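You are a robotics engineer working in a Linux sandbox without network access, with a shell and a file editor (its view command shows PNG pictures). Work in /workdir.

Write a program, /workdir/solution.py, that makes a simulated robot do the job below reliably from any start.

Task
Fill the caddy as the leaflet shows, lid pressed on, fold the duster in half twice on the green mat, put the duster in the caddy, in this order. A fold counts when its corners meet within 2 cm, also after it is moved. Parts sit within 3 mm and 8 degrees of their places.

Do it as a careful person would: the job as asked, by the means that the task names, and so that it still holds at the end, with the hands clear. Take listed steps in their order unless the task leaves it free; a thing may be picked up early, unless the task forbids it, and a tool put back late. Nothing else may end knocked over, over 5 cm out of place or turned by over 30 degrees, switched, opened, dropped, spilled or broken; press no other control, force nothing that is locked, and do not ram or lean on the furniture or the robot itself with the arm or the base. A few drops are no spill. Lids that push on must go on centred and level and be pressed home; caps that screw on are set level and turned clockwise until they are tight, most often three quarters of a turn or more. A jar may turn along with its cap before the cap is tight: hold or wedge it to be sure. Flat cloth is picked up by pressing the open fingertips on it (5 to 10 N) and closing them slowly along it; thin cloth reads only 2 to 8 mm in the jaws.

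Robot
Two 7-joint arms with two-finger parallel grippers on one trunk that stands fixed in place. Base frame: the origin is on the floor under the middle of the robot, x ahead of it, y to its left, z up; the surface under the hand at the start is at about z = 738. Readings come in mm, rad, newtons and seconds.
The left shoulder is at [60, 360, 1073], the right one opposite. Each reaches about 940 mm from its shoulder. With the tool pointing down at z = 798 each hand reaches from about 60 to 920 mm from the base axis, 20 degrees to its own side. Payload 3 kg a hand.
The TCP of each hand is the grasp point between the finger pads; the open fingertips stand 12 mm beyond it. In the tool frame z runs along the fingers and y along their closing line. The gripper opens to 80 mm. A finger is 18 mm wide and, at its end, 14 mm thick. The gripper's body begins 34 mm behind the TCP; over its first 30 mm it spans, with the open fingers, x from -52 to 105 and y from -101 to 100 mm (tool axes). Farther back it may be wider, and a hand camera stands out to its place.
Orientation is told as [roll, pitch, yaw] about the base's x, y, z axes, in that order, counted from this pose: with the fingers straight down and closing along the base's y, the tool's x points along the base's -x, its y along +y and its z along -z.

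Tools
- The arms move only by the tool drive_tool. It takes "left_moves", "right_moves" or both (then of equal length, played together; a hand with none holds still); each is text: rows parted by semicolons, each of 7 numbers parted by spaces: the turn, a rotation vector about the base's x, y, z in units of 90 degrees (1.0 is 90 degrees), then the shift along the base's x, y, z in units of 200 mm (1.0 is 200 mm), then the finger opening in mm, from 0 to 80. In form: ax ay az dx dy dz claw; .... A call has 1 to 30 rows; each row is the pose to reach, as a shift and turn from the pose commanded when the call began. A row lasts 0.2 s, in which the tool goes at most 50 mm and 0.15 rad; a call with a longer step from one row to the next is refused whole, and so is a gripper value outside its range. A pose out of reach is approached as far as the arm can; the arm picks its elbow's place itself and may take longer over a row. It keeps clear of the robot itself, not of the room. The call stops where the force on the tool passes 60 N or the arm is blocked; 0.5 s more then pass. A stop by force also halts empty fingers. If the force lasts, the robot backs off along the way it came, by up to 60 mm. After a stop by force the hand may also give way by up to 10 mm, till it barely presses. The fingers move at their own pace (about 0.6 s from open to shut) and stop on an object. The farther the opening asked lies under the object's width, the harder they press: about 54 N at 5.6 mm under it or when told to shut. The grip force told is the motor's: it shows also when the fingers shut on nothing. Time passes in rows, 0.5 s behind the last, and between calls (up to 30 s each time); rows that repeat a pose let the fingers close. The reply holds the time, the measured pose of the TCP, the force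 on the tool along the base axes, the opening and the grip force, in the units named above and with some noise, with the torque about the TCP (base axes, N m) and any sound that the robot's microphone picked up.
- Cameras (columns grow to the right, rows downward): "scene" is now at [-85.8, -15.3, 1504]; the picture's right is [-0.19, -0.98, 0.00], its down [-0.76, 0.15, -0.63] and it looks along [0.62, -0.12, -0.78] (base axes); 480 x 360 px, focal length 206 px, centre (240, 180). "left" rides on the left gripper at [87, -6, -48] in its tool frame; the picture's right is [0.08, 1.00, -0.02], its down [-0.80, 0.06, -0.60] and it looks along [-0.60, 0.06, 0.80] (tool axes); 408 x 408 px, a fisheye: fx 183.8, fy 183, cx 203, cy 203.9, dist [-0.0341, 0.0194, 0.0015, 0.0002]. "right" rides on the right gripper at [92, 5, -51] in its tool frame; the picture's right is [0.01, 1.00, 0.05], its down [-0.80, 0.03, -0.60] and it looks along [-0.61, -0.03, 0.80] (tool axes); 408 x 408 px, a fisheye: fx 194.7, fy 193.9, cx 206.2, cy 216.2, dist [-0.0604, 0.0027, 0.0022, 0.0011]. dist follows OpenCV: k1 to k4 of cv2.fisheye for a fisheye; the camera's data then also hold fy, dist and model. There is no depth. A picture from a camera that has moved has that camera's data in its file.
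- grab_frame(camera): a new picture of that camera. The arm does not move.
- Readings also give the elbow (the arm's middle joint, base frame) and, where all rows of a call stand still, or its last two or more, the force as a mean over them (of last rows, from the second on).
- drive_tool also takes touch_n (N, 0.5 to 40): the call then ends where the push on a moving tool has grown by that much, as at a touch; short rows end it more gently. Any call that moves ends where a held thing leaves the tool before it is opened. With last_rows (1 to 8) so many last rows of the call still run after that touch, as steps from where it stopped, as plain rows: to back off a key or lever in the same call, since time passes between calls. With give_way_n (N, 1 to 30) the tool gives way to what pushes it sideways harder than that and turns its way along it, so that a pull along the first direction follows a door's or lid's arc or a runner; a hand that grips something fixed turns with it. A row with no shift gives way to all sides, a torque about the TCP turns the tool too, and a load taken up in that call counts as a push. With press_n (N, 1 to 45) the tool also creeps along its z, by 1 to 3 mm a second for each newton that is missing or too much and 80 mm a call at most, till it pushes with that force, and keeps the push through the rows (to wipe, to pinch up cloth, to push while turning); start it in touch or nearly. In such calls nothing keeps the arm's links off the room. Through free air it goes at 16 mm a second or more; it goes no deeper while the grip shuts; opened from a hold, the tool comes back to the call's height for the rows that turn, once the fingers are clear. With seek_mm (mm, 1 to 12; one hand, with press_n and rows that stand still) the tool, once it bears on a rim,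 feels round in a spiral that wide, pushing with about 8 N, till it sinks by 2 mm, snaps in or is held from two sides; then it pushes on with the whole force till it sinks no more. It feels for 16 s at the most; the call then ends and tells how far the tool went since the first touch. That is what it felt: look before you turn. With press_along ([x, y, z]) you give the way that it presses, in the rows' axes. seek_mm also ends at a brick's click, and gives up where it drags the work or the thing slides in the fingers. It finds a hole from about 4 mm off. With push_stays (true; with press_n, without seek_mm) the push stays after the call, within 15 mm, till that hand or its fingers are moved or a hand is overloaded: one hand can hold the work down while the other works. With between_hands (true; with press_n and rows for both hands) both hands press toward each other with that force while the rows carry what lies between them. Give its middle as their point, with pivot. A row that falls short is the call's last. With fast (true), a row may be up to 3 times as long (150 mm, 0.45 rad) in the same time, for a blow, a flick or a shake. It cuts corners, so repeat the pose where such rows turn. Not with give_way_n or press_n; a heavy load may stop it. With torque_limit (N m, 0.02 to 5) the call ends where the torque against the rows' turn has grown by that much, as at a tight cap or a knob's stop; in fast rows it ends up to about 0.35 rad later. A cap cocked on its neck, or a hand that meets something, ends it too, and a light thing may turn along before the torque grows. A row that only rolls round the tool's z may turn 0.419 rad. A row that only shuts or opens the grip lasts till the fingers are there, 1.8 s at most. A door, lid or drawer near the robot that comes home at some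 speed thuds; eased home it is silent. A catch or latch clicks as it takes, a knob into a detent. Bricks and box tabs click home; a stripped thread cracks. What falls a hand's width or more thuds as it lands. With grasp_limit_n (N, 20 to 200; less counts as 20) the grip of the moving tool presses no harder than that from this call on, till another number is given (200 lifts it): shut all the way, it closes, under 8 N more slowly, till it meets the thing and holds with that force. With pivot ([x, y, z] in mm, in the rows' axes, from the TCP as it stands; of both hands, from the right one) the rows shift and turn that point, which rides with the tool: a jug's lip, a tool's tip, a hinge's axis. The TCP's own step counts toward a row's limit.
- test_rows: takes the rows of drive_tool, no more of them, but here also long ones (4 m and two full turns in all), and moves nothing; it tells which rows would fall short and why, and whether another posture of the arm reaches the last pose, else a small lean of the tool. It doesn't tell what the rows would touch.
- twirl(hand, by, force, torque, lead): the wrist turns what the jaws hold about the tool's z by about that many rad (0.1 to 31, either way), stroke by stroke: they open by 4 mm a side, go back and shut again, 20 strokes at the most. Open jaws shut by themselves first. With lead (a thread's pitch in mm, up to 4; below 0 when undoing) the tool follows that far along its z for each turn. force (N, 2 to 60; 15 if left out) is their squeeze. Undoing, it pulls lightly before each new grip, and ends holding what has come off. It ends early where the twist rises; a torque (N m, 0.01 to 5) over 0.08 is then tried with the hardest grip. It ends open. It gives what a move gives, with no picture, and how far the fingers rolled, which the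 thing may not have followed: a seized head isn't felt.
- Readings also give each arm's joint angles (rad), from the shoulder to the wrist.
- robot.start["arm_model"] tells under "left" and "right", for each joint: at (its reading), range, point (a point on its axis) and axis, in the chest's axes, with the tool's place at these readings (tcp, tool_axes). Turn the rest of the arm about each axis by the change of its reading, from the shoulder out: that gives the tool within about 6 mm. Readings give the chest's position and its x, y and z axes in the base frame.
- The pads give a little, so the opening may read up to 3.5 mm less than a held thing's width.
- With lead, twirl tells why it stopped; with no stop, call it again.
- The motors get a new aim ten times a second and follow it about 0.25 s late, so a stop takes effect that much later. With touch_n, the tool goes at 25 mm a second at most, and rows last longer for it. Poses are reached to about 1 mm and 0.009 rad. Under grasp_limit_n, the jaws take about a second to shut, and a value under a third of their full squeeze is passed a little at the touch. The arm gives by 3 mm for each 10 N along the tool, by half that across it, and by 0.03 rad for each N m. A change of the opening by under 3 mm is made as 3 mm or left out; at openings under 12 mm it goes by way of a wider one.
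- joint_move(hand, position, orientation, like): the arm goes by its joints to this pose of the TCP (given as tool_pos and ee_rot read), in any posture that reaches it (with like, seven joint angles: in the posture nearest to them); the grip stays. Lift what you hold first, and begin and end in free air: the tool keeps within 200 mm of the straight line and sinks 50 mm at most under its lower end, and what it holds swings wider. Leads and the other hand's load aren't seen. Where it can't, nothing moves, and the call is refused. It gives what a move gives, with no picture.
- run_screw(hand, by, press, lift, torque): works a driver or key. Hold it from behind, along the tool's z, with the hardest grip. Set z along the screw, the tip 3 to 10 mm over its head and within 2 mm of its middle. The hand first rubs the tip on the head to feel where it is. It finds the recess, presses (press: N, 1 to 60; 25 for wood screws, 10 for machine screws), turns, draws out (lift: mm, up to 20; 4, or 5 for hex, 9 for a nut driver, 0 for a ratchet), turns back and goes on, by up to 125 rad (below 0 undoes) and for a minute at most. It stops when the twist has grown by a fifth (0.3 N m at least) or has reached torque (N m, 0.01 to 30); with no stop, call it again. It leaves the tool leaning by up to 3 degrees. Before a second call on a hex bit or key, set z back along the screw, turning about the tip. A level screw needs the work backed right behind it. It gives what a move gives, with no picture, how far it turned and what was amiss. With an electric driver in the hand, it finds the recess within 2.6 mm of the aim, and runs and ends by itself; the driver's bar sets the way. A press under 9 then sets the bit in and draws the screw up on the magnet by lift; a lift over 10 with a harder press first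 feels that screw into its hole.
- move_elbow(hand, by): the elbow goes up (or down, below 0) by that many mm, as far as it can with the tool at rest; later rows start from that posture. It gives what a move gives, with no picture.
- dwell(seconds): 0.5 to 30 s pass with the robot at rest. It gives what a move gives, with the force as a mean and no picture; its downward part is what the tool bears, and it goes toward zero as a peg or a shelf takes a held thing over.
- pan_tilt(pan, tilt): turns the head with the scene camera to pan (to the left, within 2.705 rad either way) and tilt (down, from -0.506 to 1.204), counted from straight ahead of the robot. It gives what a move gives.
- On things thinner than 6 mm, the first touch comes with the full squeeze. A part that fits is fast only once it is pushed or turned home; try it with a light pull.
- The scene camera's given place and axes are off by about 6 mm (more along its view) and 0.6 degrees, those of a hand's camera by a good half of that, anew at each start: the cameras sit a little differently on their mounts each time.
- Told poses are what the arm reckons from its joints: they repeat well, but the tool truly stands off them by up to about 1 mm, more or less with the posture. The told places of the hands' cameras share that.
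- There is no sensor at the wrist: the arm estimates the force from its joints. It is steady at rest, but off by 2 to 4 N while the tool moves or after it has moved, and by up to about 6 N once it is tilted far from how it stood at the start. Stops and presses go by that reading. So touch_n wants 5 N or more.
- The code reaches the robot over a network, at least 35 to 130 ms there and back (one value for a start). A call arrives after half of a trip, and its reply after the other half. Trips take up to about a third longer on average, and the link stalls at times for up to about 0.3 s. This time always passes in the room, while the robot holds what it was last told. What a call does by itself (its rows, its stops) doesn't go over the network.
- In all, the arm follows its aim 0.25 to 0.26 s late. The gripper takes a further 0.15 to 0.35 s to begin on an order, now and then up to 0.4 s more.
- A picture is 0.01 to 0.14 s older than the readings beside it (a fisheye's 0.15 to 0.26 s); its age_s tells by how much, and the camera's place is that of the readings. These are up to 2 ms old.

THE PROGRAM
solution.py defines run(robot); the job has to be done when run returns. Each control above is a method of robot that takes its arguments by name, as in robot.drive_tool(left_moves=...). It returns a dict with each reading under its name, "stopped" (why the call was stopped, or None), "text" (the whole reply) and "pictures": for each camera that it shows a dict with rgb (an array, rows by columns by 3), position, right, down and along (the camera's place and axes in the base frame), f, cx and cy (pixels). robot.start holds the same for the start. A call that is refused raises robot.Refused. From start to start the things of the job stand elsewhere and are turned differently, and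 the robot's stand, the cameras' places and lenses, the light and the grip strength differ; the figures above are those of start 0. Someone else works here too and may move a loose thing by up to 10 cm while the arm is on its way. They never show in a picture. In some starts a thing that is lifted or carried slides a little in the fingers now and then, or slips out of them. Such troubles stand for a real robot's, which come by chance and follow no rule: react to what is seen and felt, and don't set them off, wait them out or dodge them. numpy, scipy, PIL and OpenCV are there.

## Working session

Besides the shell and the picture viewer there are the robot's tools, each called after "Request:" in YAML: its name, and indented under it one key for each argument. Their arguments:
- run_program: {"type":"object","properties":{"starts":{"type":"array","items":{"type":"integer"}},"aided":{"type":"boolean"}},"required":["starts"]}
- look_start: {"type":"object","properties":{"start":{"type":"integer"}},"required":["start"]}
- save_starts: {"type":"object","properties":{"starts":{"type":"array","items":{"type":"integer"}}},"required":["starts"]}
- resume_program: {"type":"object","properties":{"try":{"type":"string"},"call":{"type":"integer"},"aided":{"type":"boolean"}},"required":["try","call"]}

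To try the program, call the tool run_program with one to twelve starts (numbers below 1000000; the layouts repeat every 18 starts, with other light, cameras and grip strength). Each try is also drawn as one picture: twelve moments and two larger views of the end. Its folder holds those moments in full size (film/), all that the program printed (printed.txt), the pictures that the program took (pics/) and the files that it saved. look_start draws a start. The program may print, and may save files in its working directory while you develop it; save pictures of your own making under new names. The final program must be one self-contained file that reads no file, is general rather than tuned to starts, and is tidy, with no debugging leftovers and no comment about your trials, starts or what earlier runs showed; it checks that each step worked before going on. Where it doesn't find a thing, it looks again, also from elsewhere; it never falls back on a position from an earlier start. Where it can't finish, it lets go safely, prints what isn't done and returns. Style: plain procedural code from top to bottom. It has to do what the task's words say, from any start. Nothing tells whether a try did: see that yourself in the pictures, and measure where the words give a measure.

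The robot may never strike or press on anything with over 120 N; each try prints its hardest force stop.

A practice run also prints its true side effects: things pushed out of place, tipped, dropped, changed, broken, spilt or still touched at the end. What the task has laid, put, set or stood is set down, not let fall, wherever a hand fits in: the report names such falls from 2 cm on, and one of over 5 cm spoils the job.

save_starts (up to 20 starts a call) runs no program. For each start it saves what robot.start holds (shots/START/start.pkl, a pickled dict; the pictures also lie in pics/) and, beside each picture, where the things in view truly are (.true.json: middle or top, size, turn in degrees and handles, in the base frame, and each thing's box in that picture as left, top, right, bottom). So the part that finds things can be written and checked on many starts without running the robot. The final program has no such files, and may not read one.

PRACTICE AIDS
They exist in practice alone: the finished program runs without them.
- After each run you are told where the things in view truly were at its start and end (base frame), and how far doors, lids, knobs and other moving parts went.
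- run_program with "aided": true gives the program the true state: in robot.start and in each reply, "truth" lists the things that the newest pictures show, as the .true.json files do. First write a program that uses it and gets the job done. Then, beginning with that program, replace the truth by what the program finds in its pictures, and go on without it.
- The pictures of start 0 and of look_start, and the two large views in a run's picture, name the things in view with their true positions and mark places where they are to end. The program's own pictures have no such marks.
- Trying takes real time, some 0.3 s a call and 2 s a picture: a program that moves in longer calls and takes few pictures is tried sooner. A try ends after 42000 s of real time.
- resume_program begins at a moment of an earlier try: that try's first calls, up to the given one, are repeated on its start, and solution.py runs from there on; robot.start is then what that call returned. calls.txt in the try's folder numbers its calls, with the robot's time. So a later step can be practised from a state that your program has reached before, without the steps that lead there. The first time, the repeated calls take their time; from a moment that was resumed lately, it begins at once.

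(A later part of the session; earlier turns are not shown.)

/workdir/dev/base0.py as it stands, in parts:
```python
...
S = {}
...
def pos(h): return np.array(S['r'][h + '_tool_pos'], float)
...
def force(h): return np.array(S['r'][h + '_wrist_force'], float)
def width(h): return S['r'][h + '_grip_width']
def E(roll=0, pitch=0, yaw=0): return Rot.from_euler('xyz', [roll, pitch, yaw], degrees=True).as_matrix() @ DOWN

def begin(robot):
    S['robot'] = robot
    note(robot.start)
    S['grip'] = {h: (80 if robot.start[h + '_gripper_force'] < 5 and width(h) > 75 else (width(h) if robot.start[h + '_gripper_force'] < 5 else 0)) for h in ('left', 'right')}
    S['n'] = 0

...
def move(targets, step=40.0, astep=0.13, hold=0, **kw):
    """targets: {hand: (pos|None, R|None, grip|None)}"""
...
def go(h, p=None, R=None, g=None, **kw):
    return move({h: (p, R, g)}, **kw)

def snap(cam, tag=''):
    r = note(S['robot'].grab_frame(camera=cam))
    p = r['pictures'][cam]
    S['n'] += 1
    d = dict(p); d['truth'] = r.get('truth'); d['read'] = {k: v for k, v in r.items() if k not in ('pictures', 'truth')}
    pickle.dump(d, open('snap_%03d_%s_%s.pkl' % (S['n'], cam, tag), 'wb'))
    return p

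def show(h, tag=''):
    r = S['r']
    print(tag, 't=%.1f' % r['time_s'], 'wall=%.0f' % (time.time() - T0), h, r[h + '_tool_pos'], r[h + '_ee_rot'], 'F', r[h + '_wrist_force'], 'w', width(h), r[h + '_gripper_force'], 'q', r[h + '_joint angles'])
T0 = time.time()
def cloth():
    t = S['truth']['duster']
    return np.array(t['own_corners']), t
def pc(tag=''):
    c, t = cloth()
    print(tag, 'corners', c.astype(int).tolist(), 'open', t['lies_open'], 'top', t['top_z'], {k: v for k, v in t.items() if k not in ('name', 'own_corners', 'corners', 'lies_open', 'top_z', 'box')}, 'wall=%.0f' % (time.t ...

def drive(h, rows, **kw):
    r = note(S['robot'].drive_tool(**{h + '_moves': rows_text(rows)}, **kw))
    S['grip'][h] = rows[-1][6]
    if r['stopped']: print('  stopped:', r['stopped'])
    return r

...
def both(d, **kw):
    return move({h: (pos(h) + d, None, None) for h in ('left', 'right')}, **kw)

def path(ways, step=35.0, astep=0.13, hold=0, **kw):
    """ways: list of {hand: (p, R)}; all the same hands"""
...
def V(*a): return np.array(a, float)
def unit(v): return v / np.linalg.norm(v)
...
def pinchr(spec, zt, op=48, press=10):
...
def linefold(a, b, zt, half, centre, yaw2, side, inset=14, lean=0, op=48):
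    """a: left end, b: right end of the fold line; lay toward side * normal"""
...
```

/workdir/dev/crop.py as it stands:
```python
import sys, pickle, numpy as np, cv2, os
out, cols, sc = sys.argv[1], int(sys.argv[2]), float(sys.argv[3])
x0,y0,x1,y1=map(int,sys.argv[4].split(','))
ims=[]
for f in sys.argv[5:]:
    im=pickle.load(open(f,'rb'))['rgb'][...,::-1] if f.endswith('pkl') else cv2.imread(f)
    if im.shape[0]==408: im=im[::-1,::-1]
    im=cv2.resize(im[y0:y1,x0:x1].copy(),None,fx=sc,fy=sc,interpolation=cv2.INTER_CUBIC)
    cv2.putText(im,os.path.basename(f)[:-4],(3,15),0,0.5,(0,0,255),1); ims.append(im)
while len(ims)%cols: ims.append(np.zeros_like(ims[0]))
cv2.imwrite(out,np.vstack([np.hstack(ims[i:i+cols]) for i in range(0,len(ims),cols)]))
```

View /workdir/tmp/a.png

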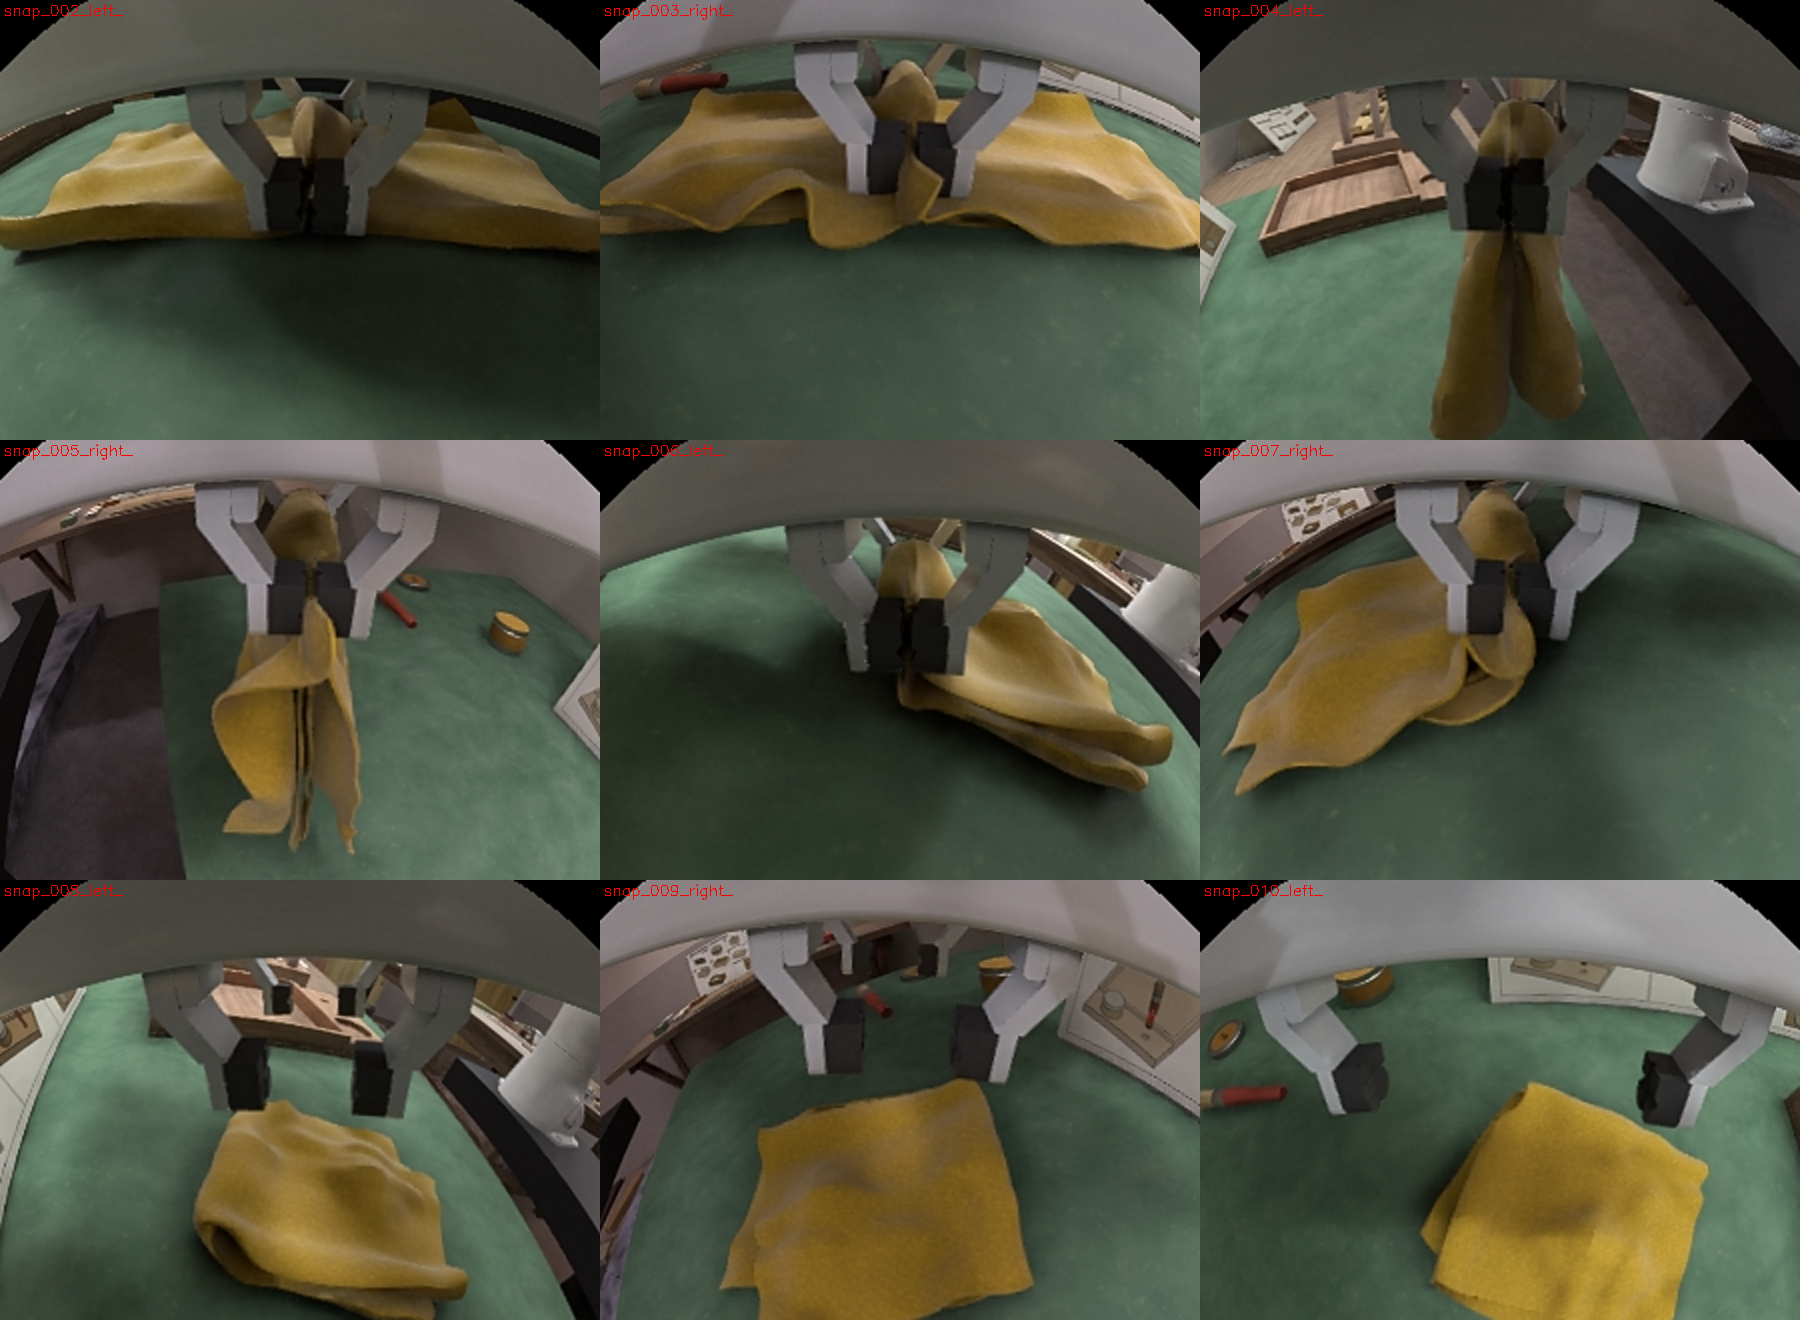

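```bash
cd /workdir && cat dev/base0.py > solution.py && cat >> solution.py <<'EOF'

def run(robot):
    begin(robot)
    snap('left'); c, _ = cloth(); pc()
    m = unit((c[2] - c[1]) * V(1, 1, 0)); v = V(m[1], -m[0], 0); yaw = np.degrees(np.arctan2(v[1], v[0]))
    op = 44; lean = 6
    b = c[1] + 26 * m + 17 * v; a = b + 112 * v
    RL, RR = E(0, -lean, yaw - 180), E(0, -lean, yaw)
    go('left', [600, 0, 950], E(0, 0, -100))
    go('left', a + V(0, 30, 100), RL, op)
    go('right', b + V(-40, 0, 130), RR, op)
    pinchr({'left': (a, RL), 'right': (b, RR)}, 738, op); snap('left'); snap('right'); pc('pinched'); show('left'); show('right')
    a, b = pos('left'), pos('right')
    L = np.linalg.norm(c[2] - c[1])
    def W(s, z, roll=0):
        T = Rot.from_rotvec(-v * np.radians(roll)).as_matrix()
        return {'left': (a + s * m + V(0, 0, z), T @ RL), 'right': (b + s * m + V(0, 0, z), T @ RR)}
    path([W(40, 45), W(100, 70), W(160, 65, 15)], step=20, hold=2); snap('left'); snap('right'); pc('over')
    path([W(L - 26 - 42, 12, 20)], step=20, hold=2); snap('left'); snap('right'); pc('placed')
    move({'left': (None, None, 30), 'right': (None, None, 30)}, hold=1); snap('left'); snap('right'); pc('opened')
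    both(V(0, 0, 60) + 20 * m); snap('left'); snap('right'); pc('released')
EOF
```

```text
(no output)
```

Request:
resume_program:
  try: "022_start0"
  call: 133
  aided: true

```text
start 0: the program crashed; ended at 188 s after 16 calls; force stops 0; side effects: duster is still touched; picture: runs/025_start0/film.png
truly, at the start (base frame, mm): wax tin middle [774.0, 75.0, 757.0], turned 113.0 degrees; wax brush middle [653.0, 185.0, 747.0], turned 169.0 degrees; tin lid middle [744.0, 258.0, 743.0], turned 63.0 degrees; duster middle [500.0, 203.0, 754.0], its own corners [[593.0, 241.0, 739.0], [589.0, 159.0, 752.0], [394.0, 193.0, 738.0], [473.0, 301.0, 738.0]], 27% lying open; green mat top [699.0, -129.0, 738.0], turned -92.0 degrees; caddy top [583.0, -429.0, 743.0], turned -85.0 degrees; caddy middle [548.0, -432.0, 752.0], turned -85.0 degrees; waxing caddy leaflet middle [848.0, -241.0, 865.0], turned -85.0 degrees
truly, at the end (base frame, mm): wax tin middle [774.0, 75.0, 757.0], turned 113.0 degrees; wax brush middle [653.0, 185.0, 747.0], turned 169.0 degrees; tin lid middle [744.0, 258.0, 743.0], turned 63.0 degrees; duster middle [546.0, -69.0, 741.0], its own corners [[525.0, -179.0, 738.0], [522.0, -179.0, 738.0], [439.0, 49.0, 739.0], [437.0, 18.0, 763.0]], 46% lying open; green mat top [699.0, -129.0, 738.0], turned -92.0 degrees; caddy top [583.0, -429.0, 743.0], turned -85.0 degrees; waxing caddy leaflet middle [848.0, -241.0, 865.0], turned -85.0 degrees; caddy middle [548.0, -432.0, 752.0], turned -85.0 degrees
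 corners [[534, -211, 739], [528, -204, 738], [445, 78, 740], [444, 49, 765]] open 0.5 top 765.0 {'centre': [546.0, -49.0, 740.0]} wall=0 t 161.8
  stopped: stopped in row 3 (left hand): the arm was blocked (arm near the other arm); the commanded pose is now the measured one
  stopped: stopped in row 3 (left hand): the arm was blocked (arm near the other arm); the commanded pose is now the measured one
pinch took 3.1 left [ 641.2 -128.1  781.4] w 0.0 28.6 [ 1.  -2.7 -0.3]
pinch took 3.1 right [ 522.6 -173.4  784.1] w 0.0 21.7 [-1.9  0.4 -1.3]
  stopped: stopped in row 1 (left hand): the arm was blocked (arm near the other arm); the commanded pose is now the measured one
pinch took 3.0 left [ 639.6 -129.5  768.4] w 0.0 42.0 [-1.1 -1.5 -0.5]
pinch took 3.0 right [ 530.8 -173.7  753.8] w 0.0 33.4 [-1.4  1.6  0.2]
pinch took 3.5 left [ 635.9 -129.6  752.6] w 0.0 41.1 [ 0.  -1.6  0.1]
pinch took 3.5 right [ 538.8 -174.6  753. ] w 3.6 42.0 [-4.4 -0.6 14.3]
pinch failed
```

```bash
cd /workdir && python dev/crop.py tmp/a.png 4 1.5 54,30,354,270 $(ls runs/025_start0/snap_*.pkl | grep -v scene | tail -10)
```

```text
(no output)
```

View /workdir/tmp/a.png

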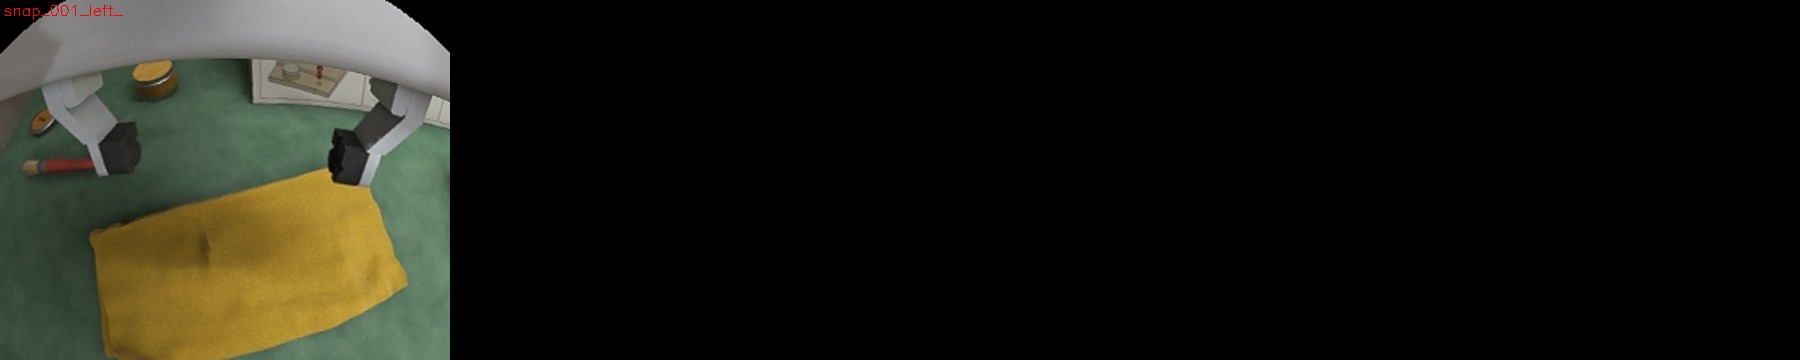

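```bash
cd /workdir && cat dev/base0.py > solution.py && cat >> solution.py <<'EOF'

def run(robot):
    begin(robot)
    snap('left'); c, _ = cloth(); pc()
    linefold((c[2] + c[3]) / 2 + V(-3, 8, 0), (c[0] + c[1]) / 2 + V(2, 0, 0), 738, 145, V(560, 0, 0), -160, -1, op=44)
    move({'right': ([450, -250, 1000], E(0, 0, 40), 80), 'left': ([580, 150, 1000], E(0, 0, -90), 80)})
    go('left', [570, 0, 900], E(0, 25, 0), 80); snap('left'); pc(); snap('scene')
EOF
```

```text
(no output)
```

Request:
resume_program:
  try: "018_start0"
  call: 111
  aided: true

```text
start 0: the program ran to its end; ended at 163 s after 22 calls; force stops 0; side effects: none; picture: runs/026_start0/film.png
truly, at the start (base frame, mm): wax tin middle [774.0, 75.0, 757.0], turned 113.0 degrees; wax brush middle [653.0, 185.0, 747.0], turned 169.0 degrees; tin lid middle [744.0, 258.0, 743.0], turned 63.0 degrees; duster middle [500.0, 203.0, 754.0], its own corners [[593.0, 241.0, 739.0], [589.0, 159.0, 752.0], [394.0, 193.0, 738.0], [473.0, 301.0, 738.0]], 27% lying open; green mat top [699.0, -129.0, 738.0], turned -92.0 degrees; caddy top [583.0, -429.0, 743.0], turned -85.0 degrees; caddy middle [548.0, -432.0, 752.0], turned -85.0 degrees; waxing caddy leaflet middle [848.0, -241.0, 865.0], turned -85.0 degrees
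truly, at the end (base frame, mm): wax tin middle [774.0, 75.0, 757.0], turned 113.0 degrees; wax brush middle [649.0, 199.0, 747.0], turned 13.0 degrees; tin lid middle [744.0, 258.0, 743.0], turned 63.0 degrees; duster middle [560.0, 6.0, 740.0], its own corners [[448.0, -103.0, 738.0], [446.0, -107.0, 742.0], [722.0, -6.0, 741.0], [666.0, 21.0, 738.0]], 50% lying open; green mat top [699.0, -129.0, 738.0], turned -92.0 degrees; caddy top [583.0, -429.0, 743.0], turned -85.0 degrees; caddy middle [548.0, -432.0, 752.0], turned -85.0 degrees; waxing caddy leaflet middle [848.0, -241.0, 865.0], turned -85.0 degrees; ladder rung middle [466.0, -655.0, 848.0], turned -92.0 degrees; ladder rung middle [529.0, -657.0, 848.0], turned -92.0 degrees
 corners [[417, -194, 738], [687, -177, 754], [681, 99, 750], [417, 79, 766]] open 0.9 top 766.0 {'centre': [546.0, -44.0, 740.0]} wall=0 t 134.9
pinch took 3.1 left [547.   81.5 751.5] w 2.2 54.9 [-0.9  1.3  9. ]
pinch took 3.1 right [ 555.1 -170.7  751.7] w 2.2 54.1 [-1.2 -0.3  9.8]
pinched corners [[435, -194, 738], [678, -185, 743], [671, 106, 745], [436, 79, 766]] open 0.83 top 766.0 {'centre': [550.0, -44.0, 740.0]} wall=16 t 146.4
 t=146.4 wall=16 left [547.0, 81.5, 751.5] [0.004, 0.0, -1.546] F [-0.9, 1.3, 9.0] w 2.2 54.9 q [0.166, 0.658, 0.312, 2.114, -0.464, 0.433, -0.703]
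 t=146.4 wall=16 right [555.1, -170.7, 751.7] [-0.011, -0.002, 1.599] F [-1.2, -0.3, 9.8] w 2.2 54.1 q [0.157, 0.579, 0.169, 2.241, -0.291, 0.332, -1.023]
  short left 5
  short right 6
hang corners [[460, -143, 767], [466, -158, 764], [742, -71, 765], [710, -36, 771]] open 0.11 top 910.0 {'centre': [599.0, -104.0, 828.0]} wall=31 t 151.3
laid corners [[448, -103, 738], [445, -107, 742], [722, -6, 741], [666, 21, 738]] open 0.49 top 760.0 {'centre': [560.0, 6.0, 740.0]} wall=48 t 154.9
released corners [[448, -103, 738], [446, -107, 742], [722, -6, 741], [666, 21, 738]] open 0.5 top 748.0 {'centre': [560.0, 6.0, 740.0]} wall=55 t 157.3
 corners [[448, -103, 738], [446, -107, 742], [722, -6, 741], [666, 21, 738]] open 0.5 top 748.0 {'centre': [560.0, 6.0, 740.0]} wall=59 t 163.1
```

```bash
cd /workdir && cat dev/base0.py > solution.py && cat >> solution.py <<'EOF'

def run(robot):
    begin(robot)
    snap('left'); c, _ = cloth(); pc()
    m = unit((c[2] - c[1]) * V(1, 1, 0)); v = V(-m[1], m[0], 0); yaw = np.degrees(np.arctan2(v[1], v[0]))
    op = 44; lean = 6
    b = c[1] + 32 * m + 17 * v; a = b + 112 * v
    RL, RR = E(0, -lean, yaw - 180), E(0, -lean, yaw)
    move({'left': (a + V(0, 60, 100), RL, op), 'right': (b + V(0, -80, 130), RR, op)})
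    pinchr({'left': (a, RL), 'right': (b, RR)}, 738, op); snap('left'); snap('right'); pc('pinched'); show('left'); show('right')
    a, b = pos('left'), pos('right')
    L = np.linalg.norm(c[2] - c[1])
    def W(s, z, roll=0):
        T = Rot.from_rotvec(v * np.radians(roll)).as_matrix()
        return {'left': (a + s * m + V(0, 0, z), T @ RL), 'right': (b + s * m + V(0, 0, z), T @ RR)}
    path([W(30, 45), W(90, 80), W(150, 65, 15)], step=20, hold=2); snap('left'); snap('right'); pc('over')
    path([W(L - 32 - 48, 12, 20)], step=20, hold=2); snap('left'); snap('right'); pc('placed')
    move({'left': (None, None, 30), 'right': (None, None, 30)}, hold=1); snap('left'); snap('right'); pc('opened')
    both(V(0, 0, 60)); snap('left'); snap('right'); pc('released')
EOF
```

```text
(no output)
```

Request:
resume_program:
  try: "026_start0"
  call: 133
  aided: true

```text
start 0: the program ran to its end; ended at 179 s after 19 calls; force stops 0; side effects: none; picture: runs/027_start0/film.png
truly, at the start (base frame, mm): wax tin middle [774.0, 75.0, 757.0], turned 113.0 degrees; wax brush middle [653.0, 185.0, 747.0], turned 169.0 degrees; tin lid middle [744.0, 258.0, 743.0], turned 63.0 degrees; duster middle [500.0, 203.0, 754.0], its own corners [[593.0, 241.0, 739.0], [589.0, 159.0, 752.0], [394.0, 193.0, 738.0], [473.0, 301.0, 738.0]], 27% lying open; green mat top [699.0, -129.0, 738.0], turned -92.0 degrees; caddy top [583.0, -429.0, 743.0], turned -85.0 degrees; caddy middle [548.0, -432.0, 752.0], turned -85.0 degrees; waxing caddy leaflet middle [848.0, -241.0, 865.0], turned -85.0 degrees
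truly, at the end (base frame, mm): wax tin middle [774.0, 75.0, 757.0], turned 113.0 degrees; wax brush middle [649.0, 199.0, 747.0], turned 13.0 degrees; tin lid middle [744.0, 258.0, 743.0], turned 63.0 degrees; duster middle [626.0, 25.0, 742.0], its own corners [[663.0, -27.0, 748.0], [676.0, -27.0, 752.0], [706.0, -34.0, 741.0], [657.0, 13.0, 738.0]], 24% lying open; green mat top [699.0, -129.0, 738.0], turned -92.0 degrees; caddy top [583.0, -429.0, 743.0], turned -85.0 degrees; waxing caddy leaflet middle [848.0, -241.0, 865.0], turned -85.0 degrees
 corners [[448, -103, 738], [446, -107, 742], [722, -6, 741], [666, 21, 738]] open 0.5 top 748.0 {'centre': [560.0, 6.0, 740.0]} wall=53 t 163.2
pinch took 3.0 left [432.3  24.2 752.8] w 3.2 53.6 [ 0.5 -1.5  7.1]
pinch took 3.0 right [470.3 -78.2 753.2] w 4.5 49.1 [-3.1  1.2 12.4]
pinched corners [[463, -97, 738], [465, -100, 739], [700, -32, 743], [652, 13, 738]] open 0.44 top 756.0 {'centre': [549.0, -2.0, 741.0]} wall=68 t 171.2
 t=171.2 wall=68 left [432.3, 24.2, 752.8] [0.0, -0.114, -1.22] F [0.5, -1.5, 7.1] w 3.2 53.6 q [0.269, 0.571, 0.337, 2.361, -0.642, 0.182, -0.044]
 t=171.2 wall=68 right [470.3, -78.2, 753.2] [-0.01, -0.103, 1.928] F [-3.1, 1.2, 12.4] w 4.5 49.1 q [0.592, 0.515, 0.028, 2.363, 0.351, 0.243, -1.651]
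  short left 5
  short right 6
over corners [[605, -46, 785], [601, -51, 792], [700, -32, 744], [652, 12, 738]] open 0.26 top 816.0 {'centre': [600.0, 15.0, 758.0]} wall=83 t 174.7
placed corners [[659, -26, 746], [661, -29, 748], [707, -33, 740], [657, 14, 738]] open 0.24 top 768.0 {'centre': [624.0, 24.0, 744.0]} wall=94 t 176.8
opened corners [[660, -28, 749], [666, -29, 752], [706, -34, 742], [657, 13, 738]] open 0.24 top 763.0 {'centre': [625.0, 25.0, 743.0]} wall=100 t 178.2
released corners [[663, -27, 748], [676, -27, 752], [706, -34, 741], [657, 13, 738]] open 0.24 top 756.0 {'centre': [626.0, 25.0, 742.0]} wall=104 t 179.2
```

```bash
cd /workdir && python dev/crop.py tmp/a.png 4 1.3 54,30,354,270 $(ls runs/027_start0/snap_*.pkl | grep -v scene | tail -10)
```

```text
(no output)
```

View /workdir/tmp/a.png

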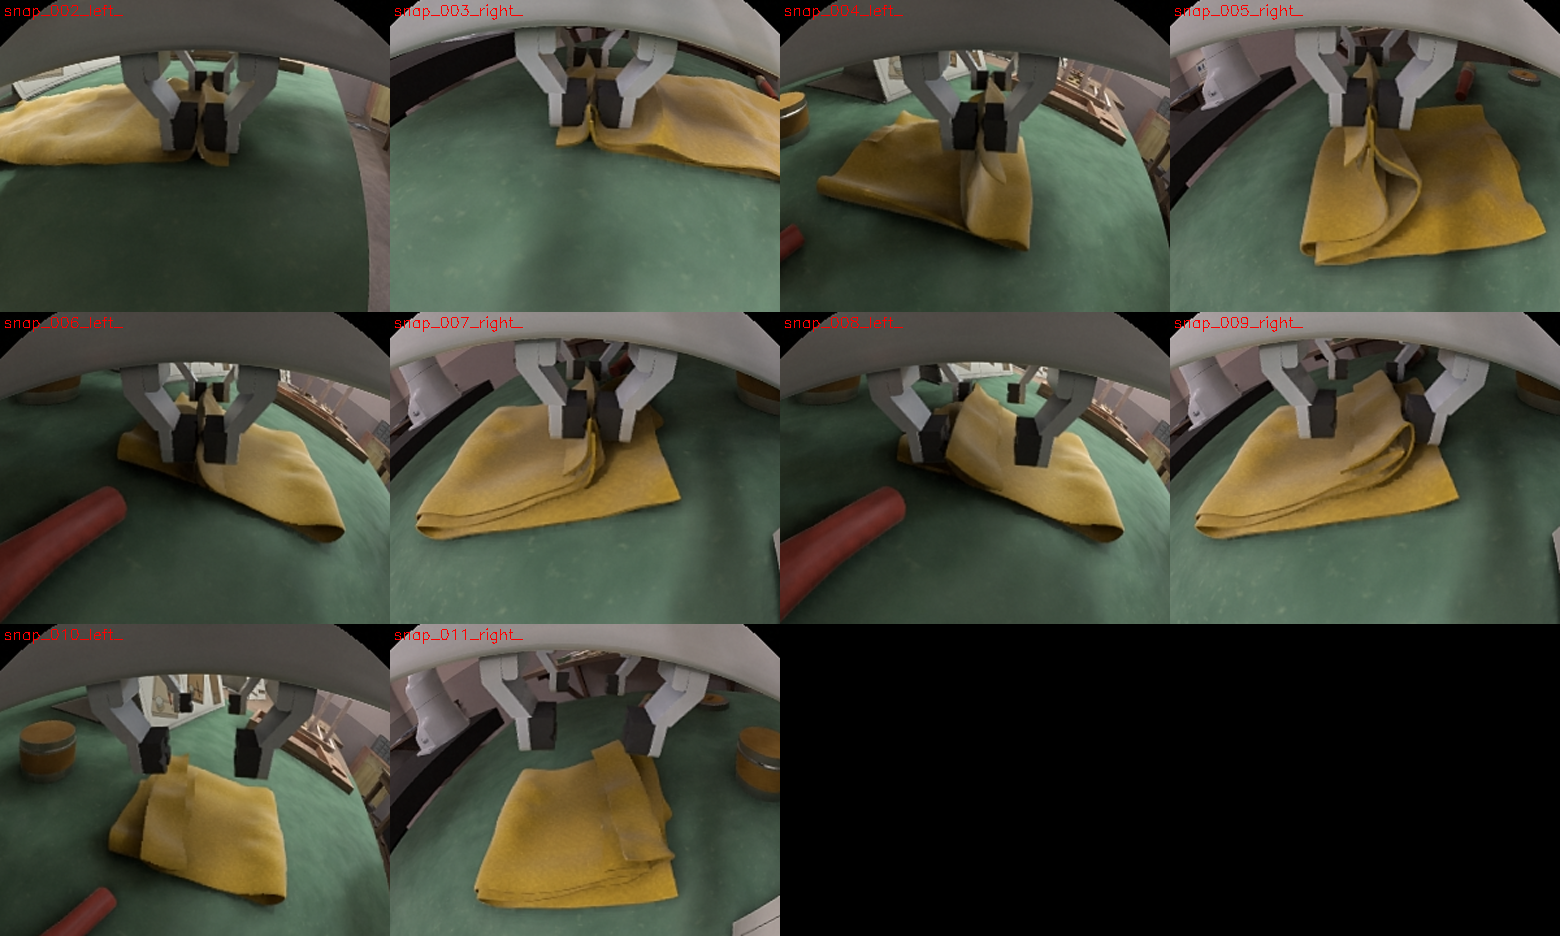

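```bash
cd /workdir && cat dev/base0.py > solution.py && cat >> solution.py <<'EOF'

def run(robot):
    begin(robot)
    snap('left'); go('left', [500, 350, 1000], E())
    h = 'right'
    for i, (s, inset, op, press, n) in enumerate([(145, 18, 44, 10, 1), (100, 18, 44, 6, 8), (190, 18, 44, 10, 8), (145, 18, 36, 10, 8), (100, 18, 56, 7, 10), (190, 18, 44, 16, 8), (145, 18, 30, 16, 6), (100, 28, 44, 10, 1)]):
        c, _ = cloth()
        m = unit((c[2] - c[1]) * V(1, 1, 0)); v = V(-m[1], m[0], 0); yaw = np.degrees(np.arctan2(v[1], v[0]))
        b = c[1] + s * m + inset * v; R = E(0, 0, yaw)
        go(h, [b[0], b[1], 790], R, op); go(h, [b[0], b[1], 757], R, op, step=25)
        t = S['r']['time_s']
        drive(h, [[0] * 6 + [op]] * 5 + [[0] * 6 + [g] for g in np.linspace(op, 12, n)[1:]] + [[0] * 7] * 2, press_n=press, grasp_limit_n=45)
        print((s, inset, op, press, n), 'w', width(h), 'z', pos(h)[2], 'F', force(h), 'dt %.1f' % (S['r']['time_s'] - t))
        snap(h); c2, _ = cloth()
        drive(h, [[0] * 6 + [op]] * 2, press_n=6)
        go(h, [b[0], b[1], 790], R, op); snap(h, 'after'); c3, _ = cloth()
        print('   along', ((c2 - c) @ m).round(), 'across', ((c2 - c) @ v).round(), 'back', ((c3 - c) @ m).round())
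EOF
```

```text
(no output)
```

Request:
resume_program:
  try: "026_start0"
  call: 133
  aided: true

```text
start 0: the program ran to its end; ended at 244 s after 58 calls; force stops 0; side effects: none; picture: runs/028_start0/film.png
truly, at the start (base frame, mm): wax tin middle [774.0, 75.0, 757.0], turned 113.0 degrees; wax brush middle [653.0, 185.0, 747.0], turned 169.0 degrees; tin lid middle [744.0, 258.0, 743.0], turned 63.0 degrees; duster middle [500.0, 203.0, 754.0], its own corners [[593.0, 241.0, 739.0], [589.0, 159.0, 752.0], [394.0, 193.0, 738.0], [473.0, 301.0, 738.0]], 27% lying open; green mat top [699.0, -129.0, 738.0], turned -92.0 degrees; caddy top [583.0, -429.0, 743.0], turned -85.0 degrees; caddy middle [548.0, -432.0, 752.0], turned -85.0 degrees; waxing caddy leaflet middle [848.0, -241.0, 865.0], turned -85.0 degrees
truly, at the end (base frame, mm): wax tin middle [774.0, 75.0, 757.0], turned 113.0 degrees; wax brush middle [649.0, 199.0, 747.0], turned 13.0 degrees; tin lid middle [744.0, 258.0, 743.0], turned 63.0 degrees; duster middle [577.0, -3.0, 741.0], its own corners [[475.0, -112.0, 738.0], [505.0, -44.0, 779.0], [718.0, -34.0, 741.0], [673.0, 8.0, 738.0]], 46% lying open; green mat top [699.0, -129.0, 738.0], turned -92.0 degrees; caddy top [583.0, -429.0, 743.0], turned -85.0 degrees; waxing caddy leaflet middle [848.0, -241.0, 865.0], turned -85.0 degrees; caddy middle [548.0, -432.0, 752.0], turned -85.0 degrees
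(145, 18, 44, 10, 1) w 3.1 z 752.7 F [-1.1  1.7 10.1] dt 3.3
   along [ 20.  26. -19. -10.] across [-13. -16. -15.  -8.] back [ 2.  6. -6. -1.]
(100, 18, 44, 6, 8) w 2.3 z 752.7 F [-0.6  0.2  5.3] dt 5.7
   along [ 18.  23. -11.  -7.] across [-10.  -9.  -9.  -6.] back [ 1.  1. -1. -1.]
(190, 18, 44, 10, 8) w 2.3 z 752.6 F [-1.2  1.3 10.4] dt 5.3
   along [ 14.  15. -23.  -9.] across [-9. -9. -9. -0.] back [15. 14. -3.  1.]
(145, 18, 36, 10, 8) w 4.9 z 752.9 F [-0.5  1.8  9.2] dt 4.8
   along [ 9. 13. -4. -3.] across [-5. -7. -3. -3.] back [-1.  1.  9.  6.]
(100, 18, 56, 7, 10) w 3.1 z 752.9 F [-1.2  2.6  5.9] dt 4.5
   along [ 22.  54. -22. -15.] across [-11.  11. -17. -10.] back [-7.  0. -6. -4.]
(190, 18, 44, 16, 8) w 3.6 z 752.7 F [-4.7 -0.7 15.8] dt 5.1
   along [ 16.  17. -21.  -9.] across [-9. -9. -5. -0.] back [14. 14. -2.  6.]
(145, 18, 30, 16, 6) w 2.3 z 752.5 F [-3.   1.8 16.2] dt 3.5
   along [ 6.  7. -7. -5.] across [-4. -6. -6. -4.] back [2. 1. 5. 3.]
(100, 28, 44, 10, 1) w 2.6 z 752.6 F [-0.2  0.6 10.2] dt 3.5
   along [ 22.  61. -11.  -8.] across [-7. 64. -6. -5.] back [ -3.  41. -11.  -8.]
```

```bash
cd /workdir && python dev/crop.py tmp/a.png 4 2.5 124,70,284,190 $(ls runs/028_start0/snap_*right_.pkl) $(ls runs/028_start0/snap_*after.pkl | sed -n '1p;3p;5p;8p')
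```

```text
(no output)
```

View /workdir/tmp/a.png

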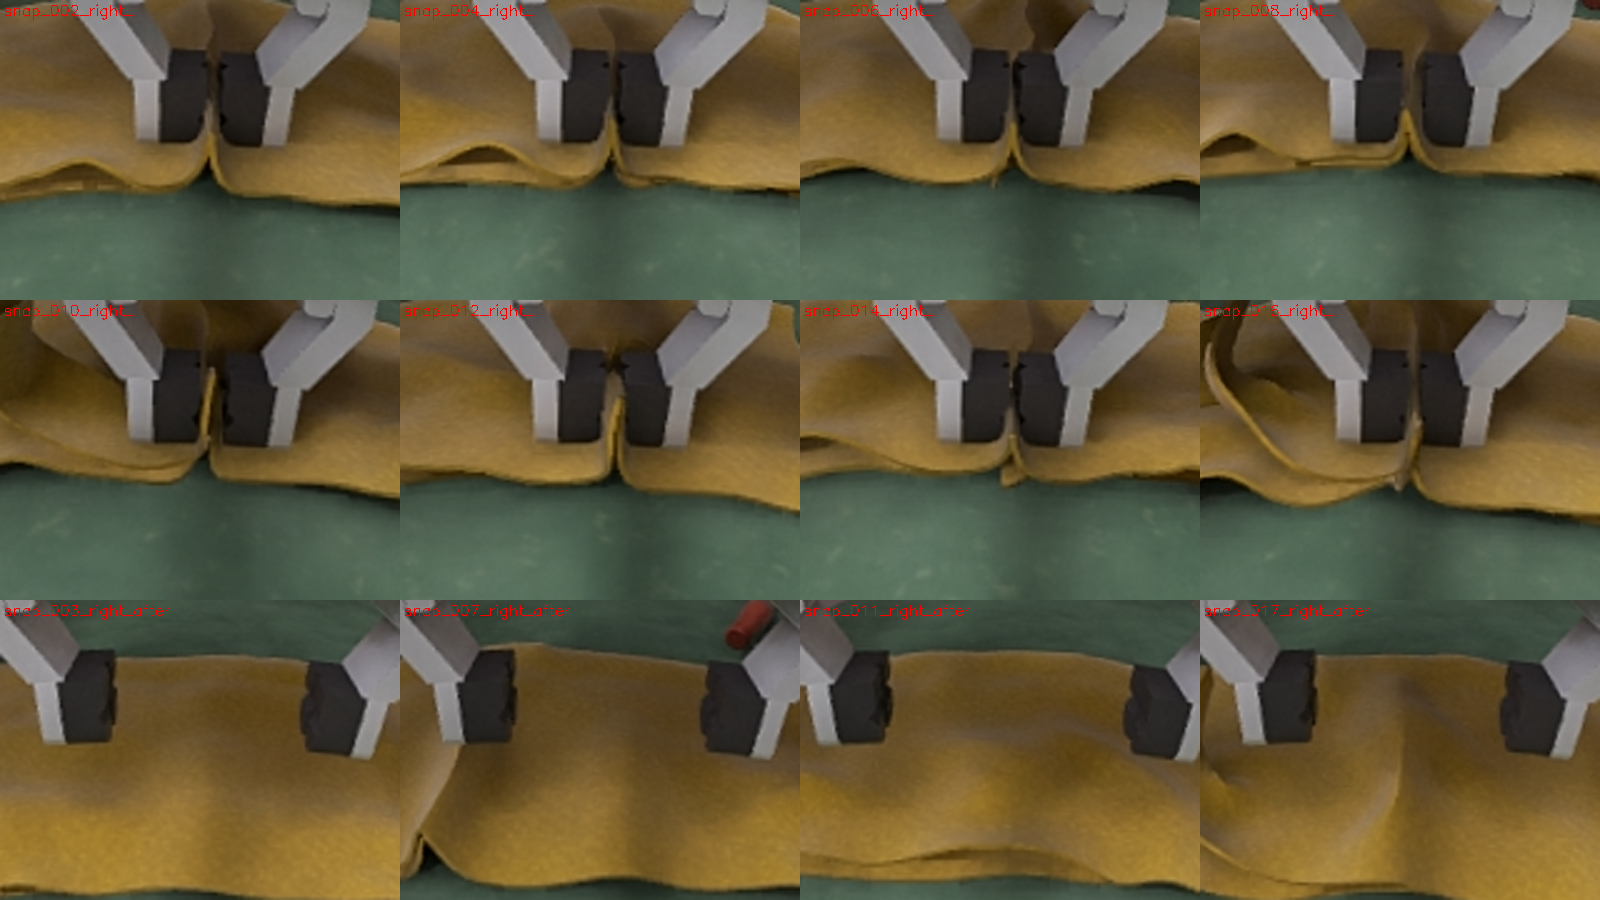

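```bash
cd /workdir && cat dev/base0.py > solution.py && cat >> solution.py <<'EOF'

def run(robot):
    begin(robot)
    c, t = cloth(); zt = S['truth']['green mat_top']['top'][2]
    m = np.array(t['centre'])
    go('left', [m[0] + 10, m[1], zt + 170], E(0, 25, 0)); snap('left', 'heap')
    go('left', [m[0] - 10, m[1], zt + 130], E(0, 0, 0)); snap('left', 'heap2')
    go('left', [m[0], m[1], zt + 30], E(0, 0, 0), 50, step=25)
    drive('left', [[0] * 6 + [50]] * 5 + [[0] * 7] * 2, press_n=7, grasp_limit_n=45); print('w', width('left'), pos('left')[2] - zt)
    move({'left': ([520, 100, zt + 400], E(0, 0, 0), None), 'right': ([480, -100, zt + 330], E(0, -35, 90), 80)}, hold=2)
    snap('right', 'hang'); snap('scene', 'hang'); c, t = cloth(); print((c - pos('left')).round().tolist(), 'wall %.0f' % (time.time() - T0), time.strftime('%X'))
EOF
```

```text
(no output)
```

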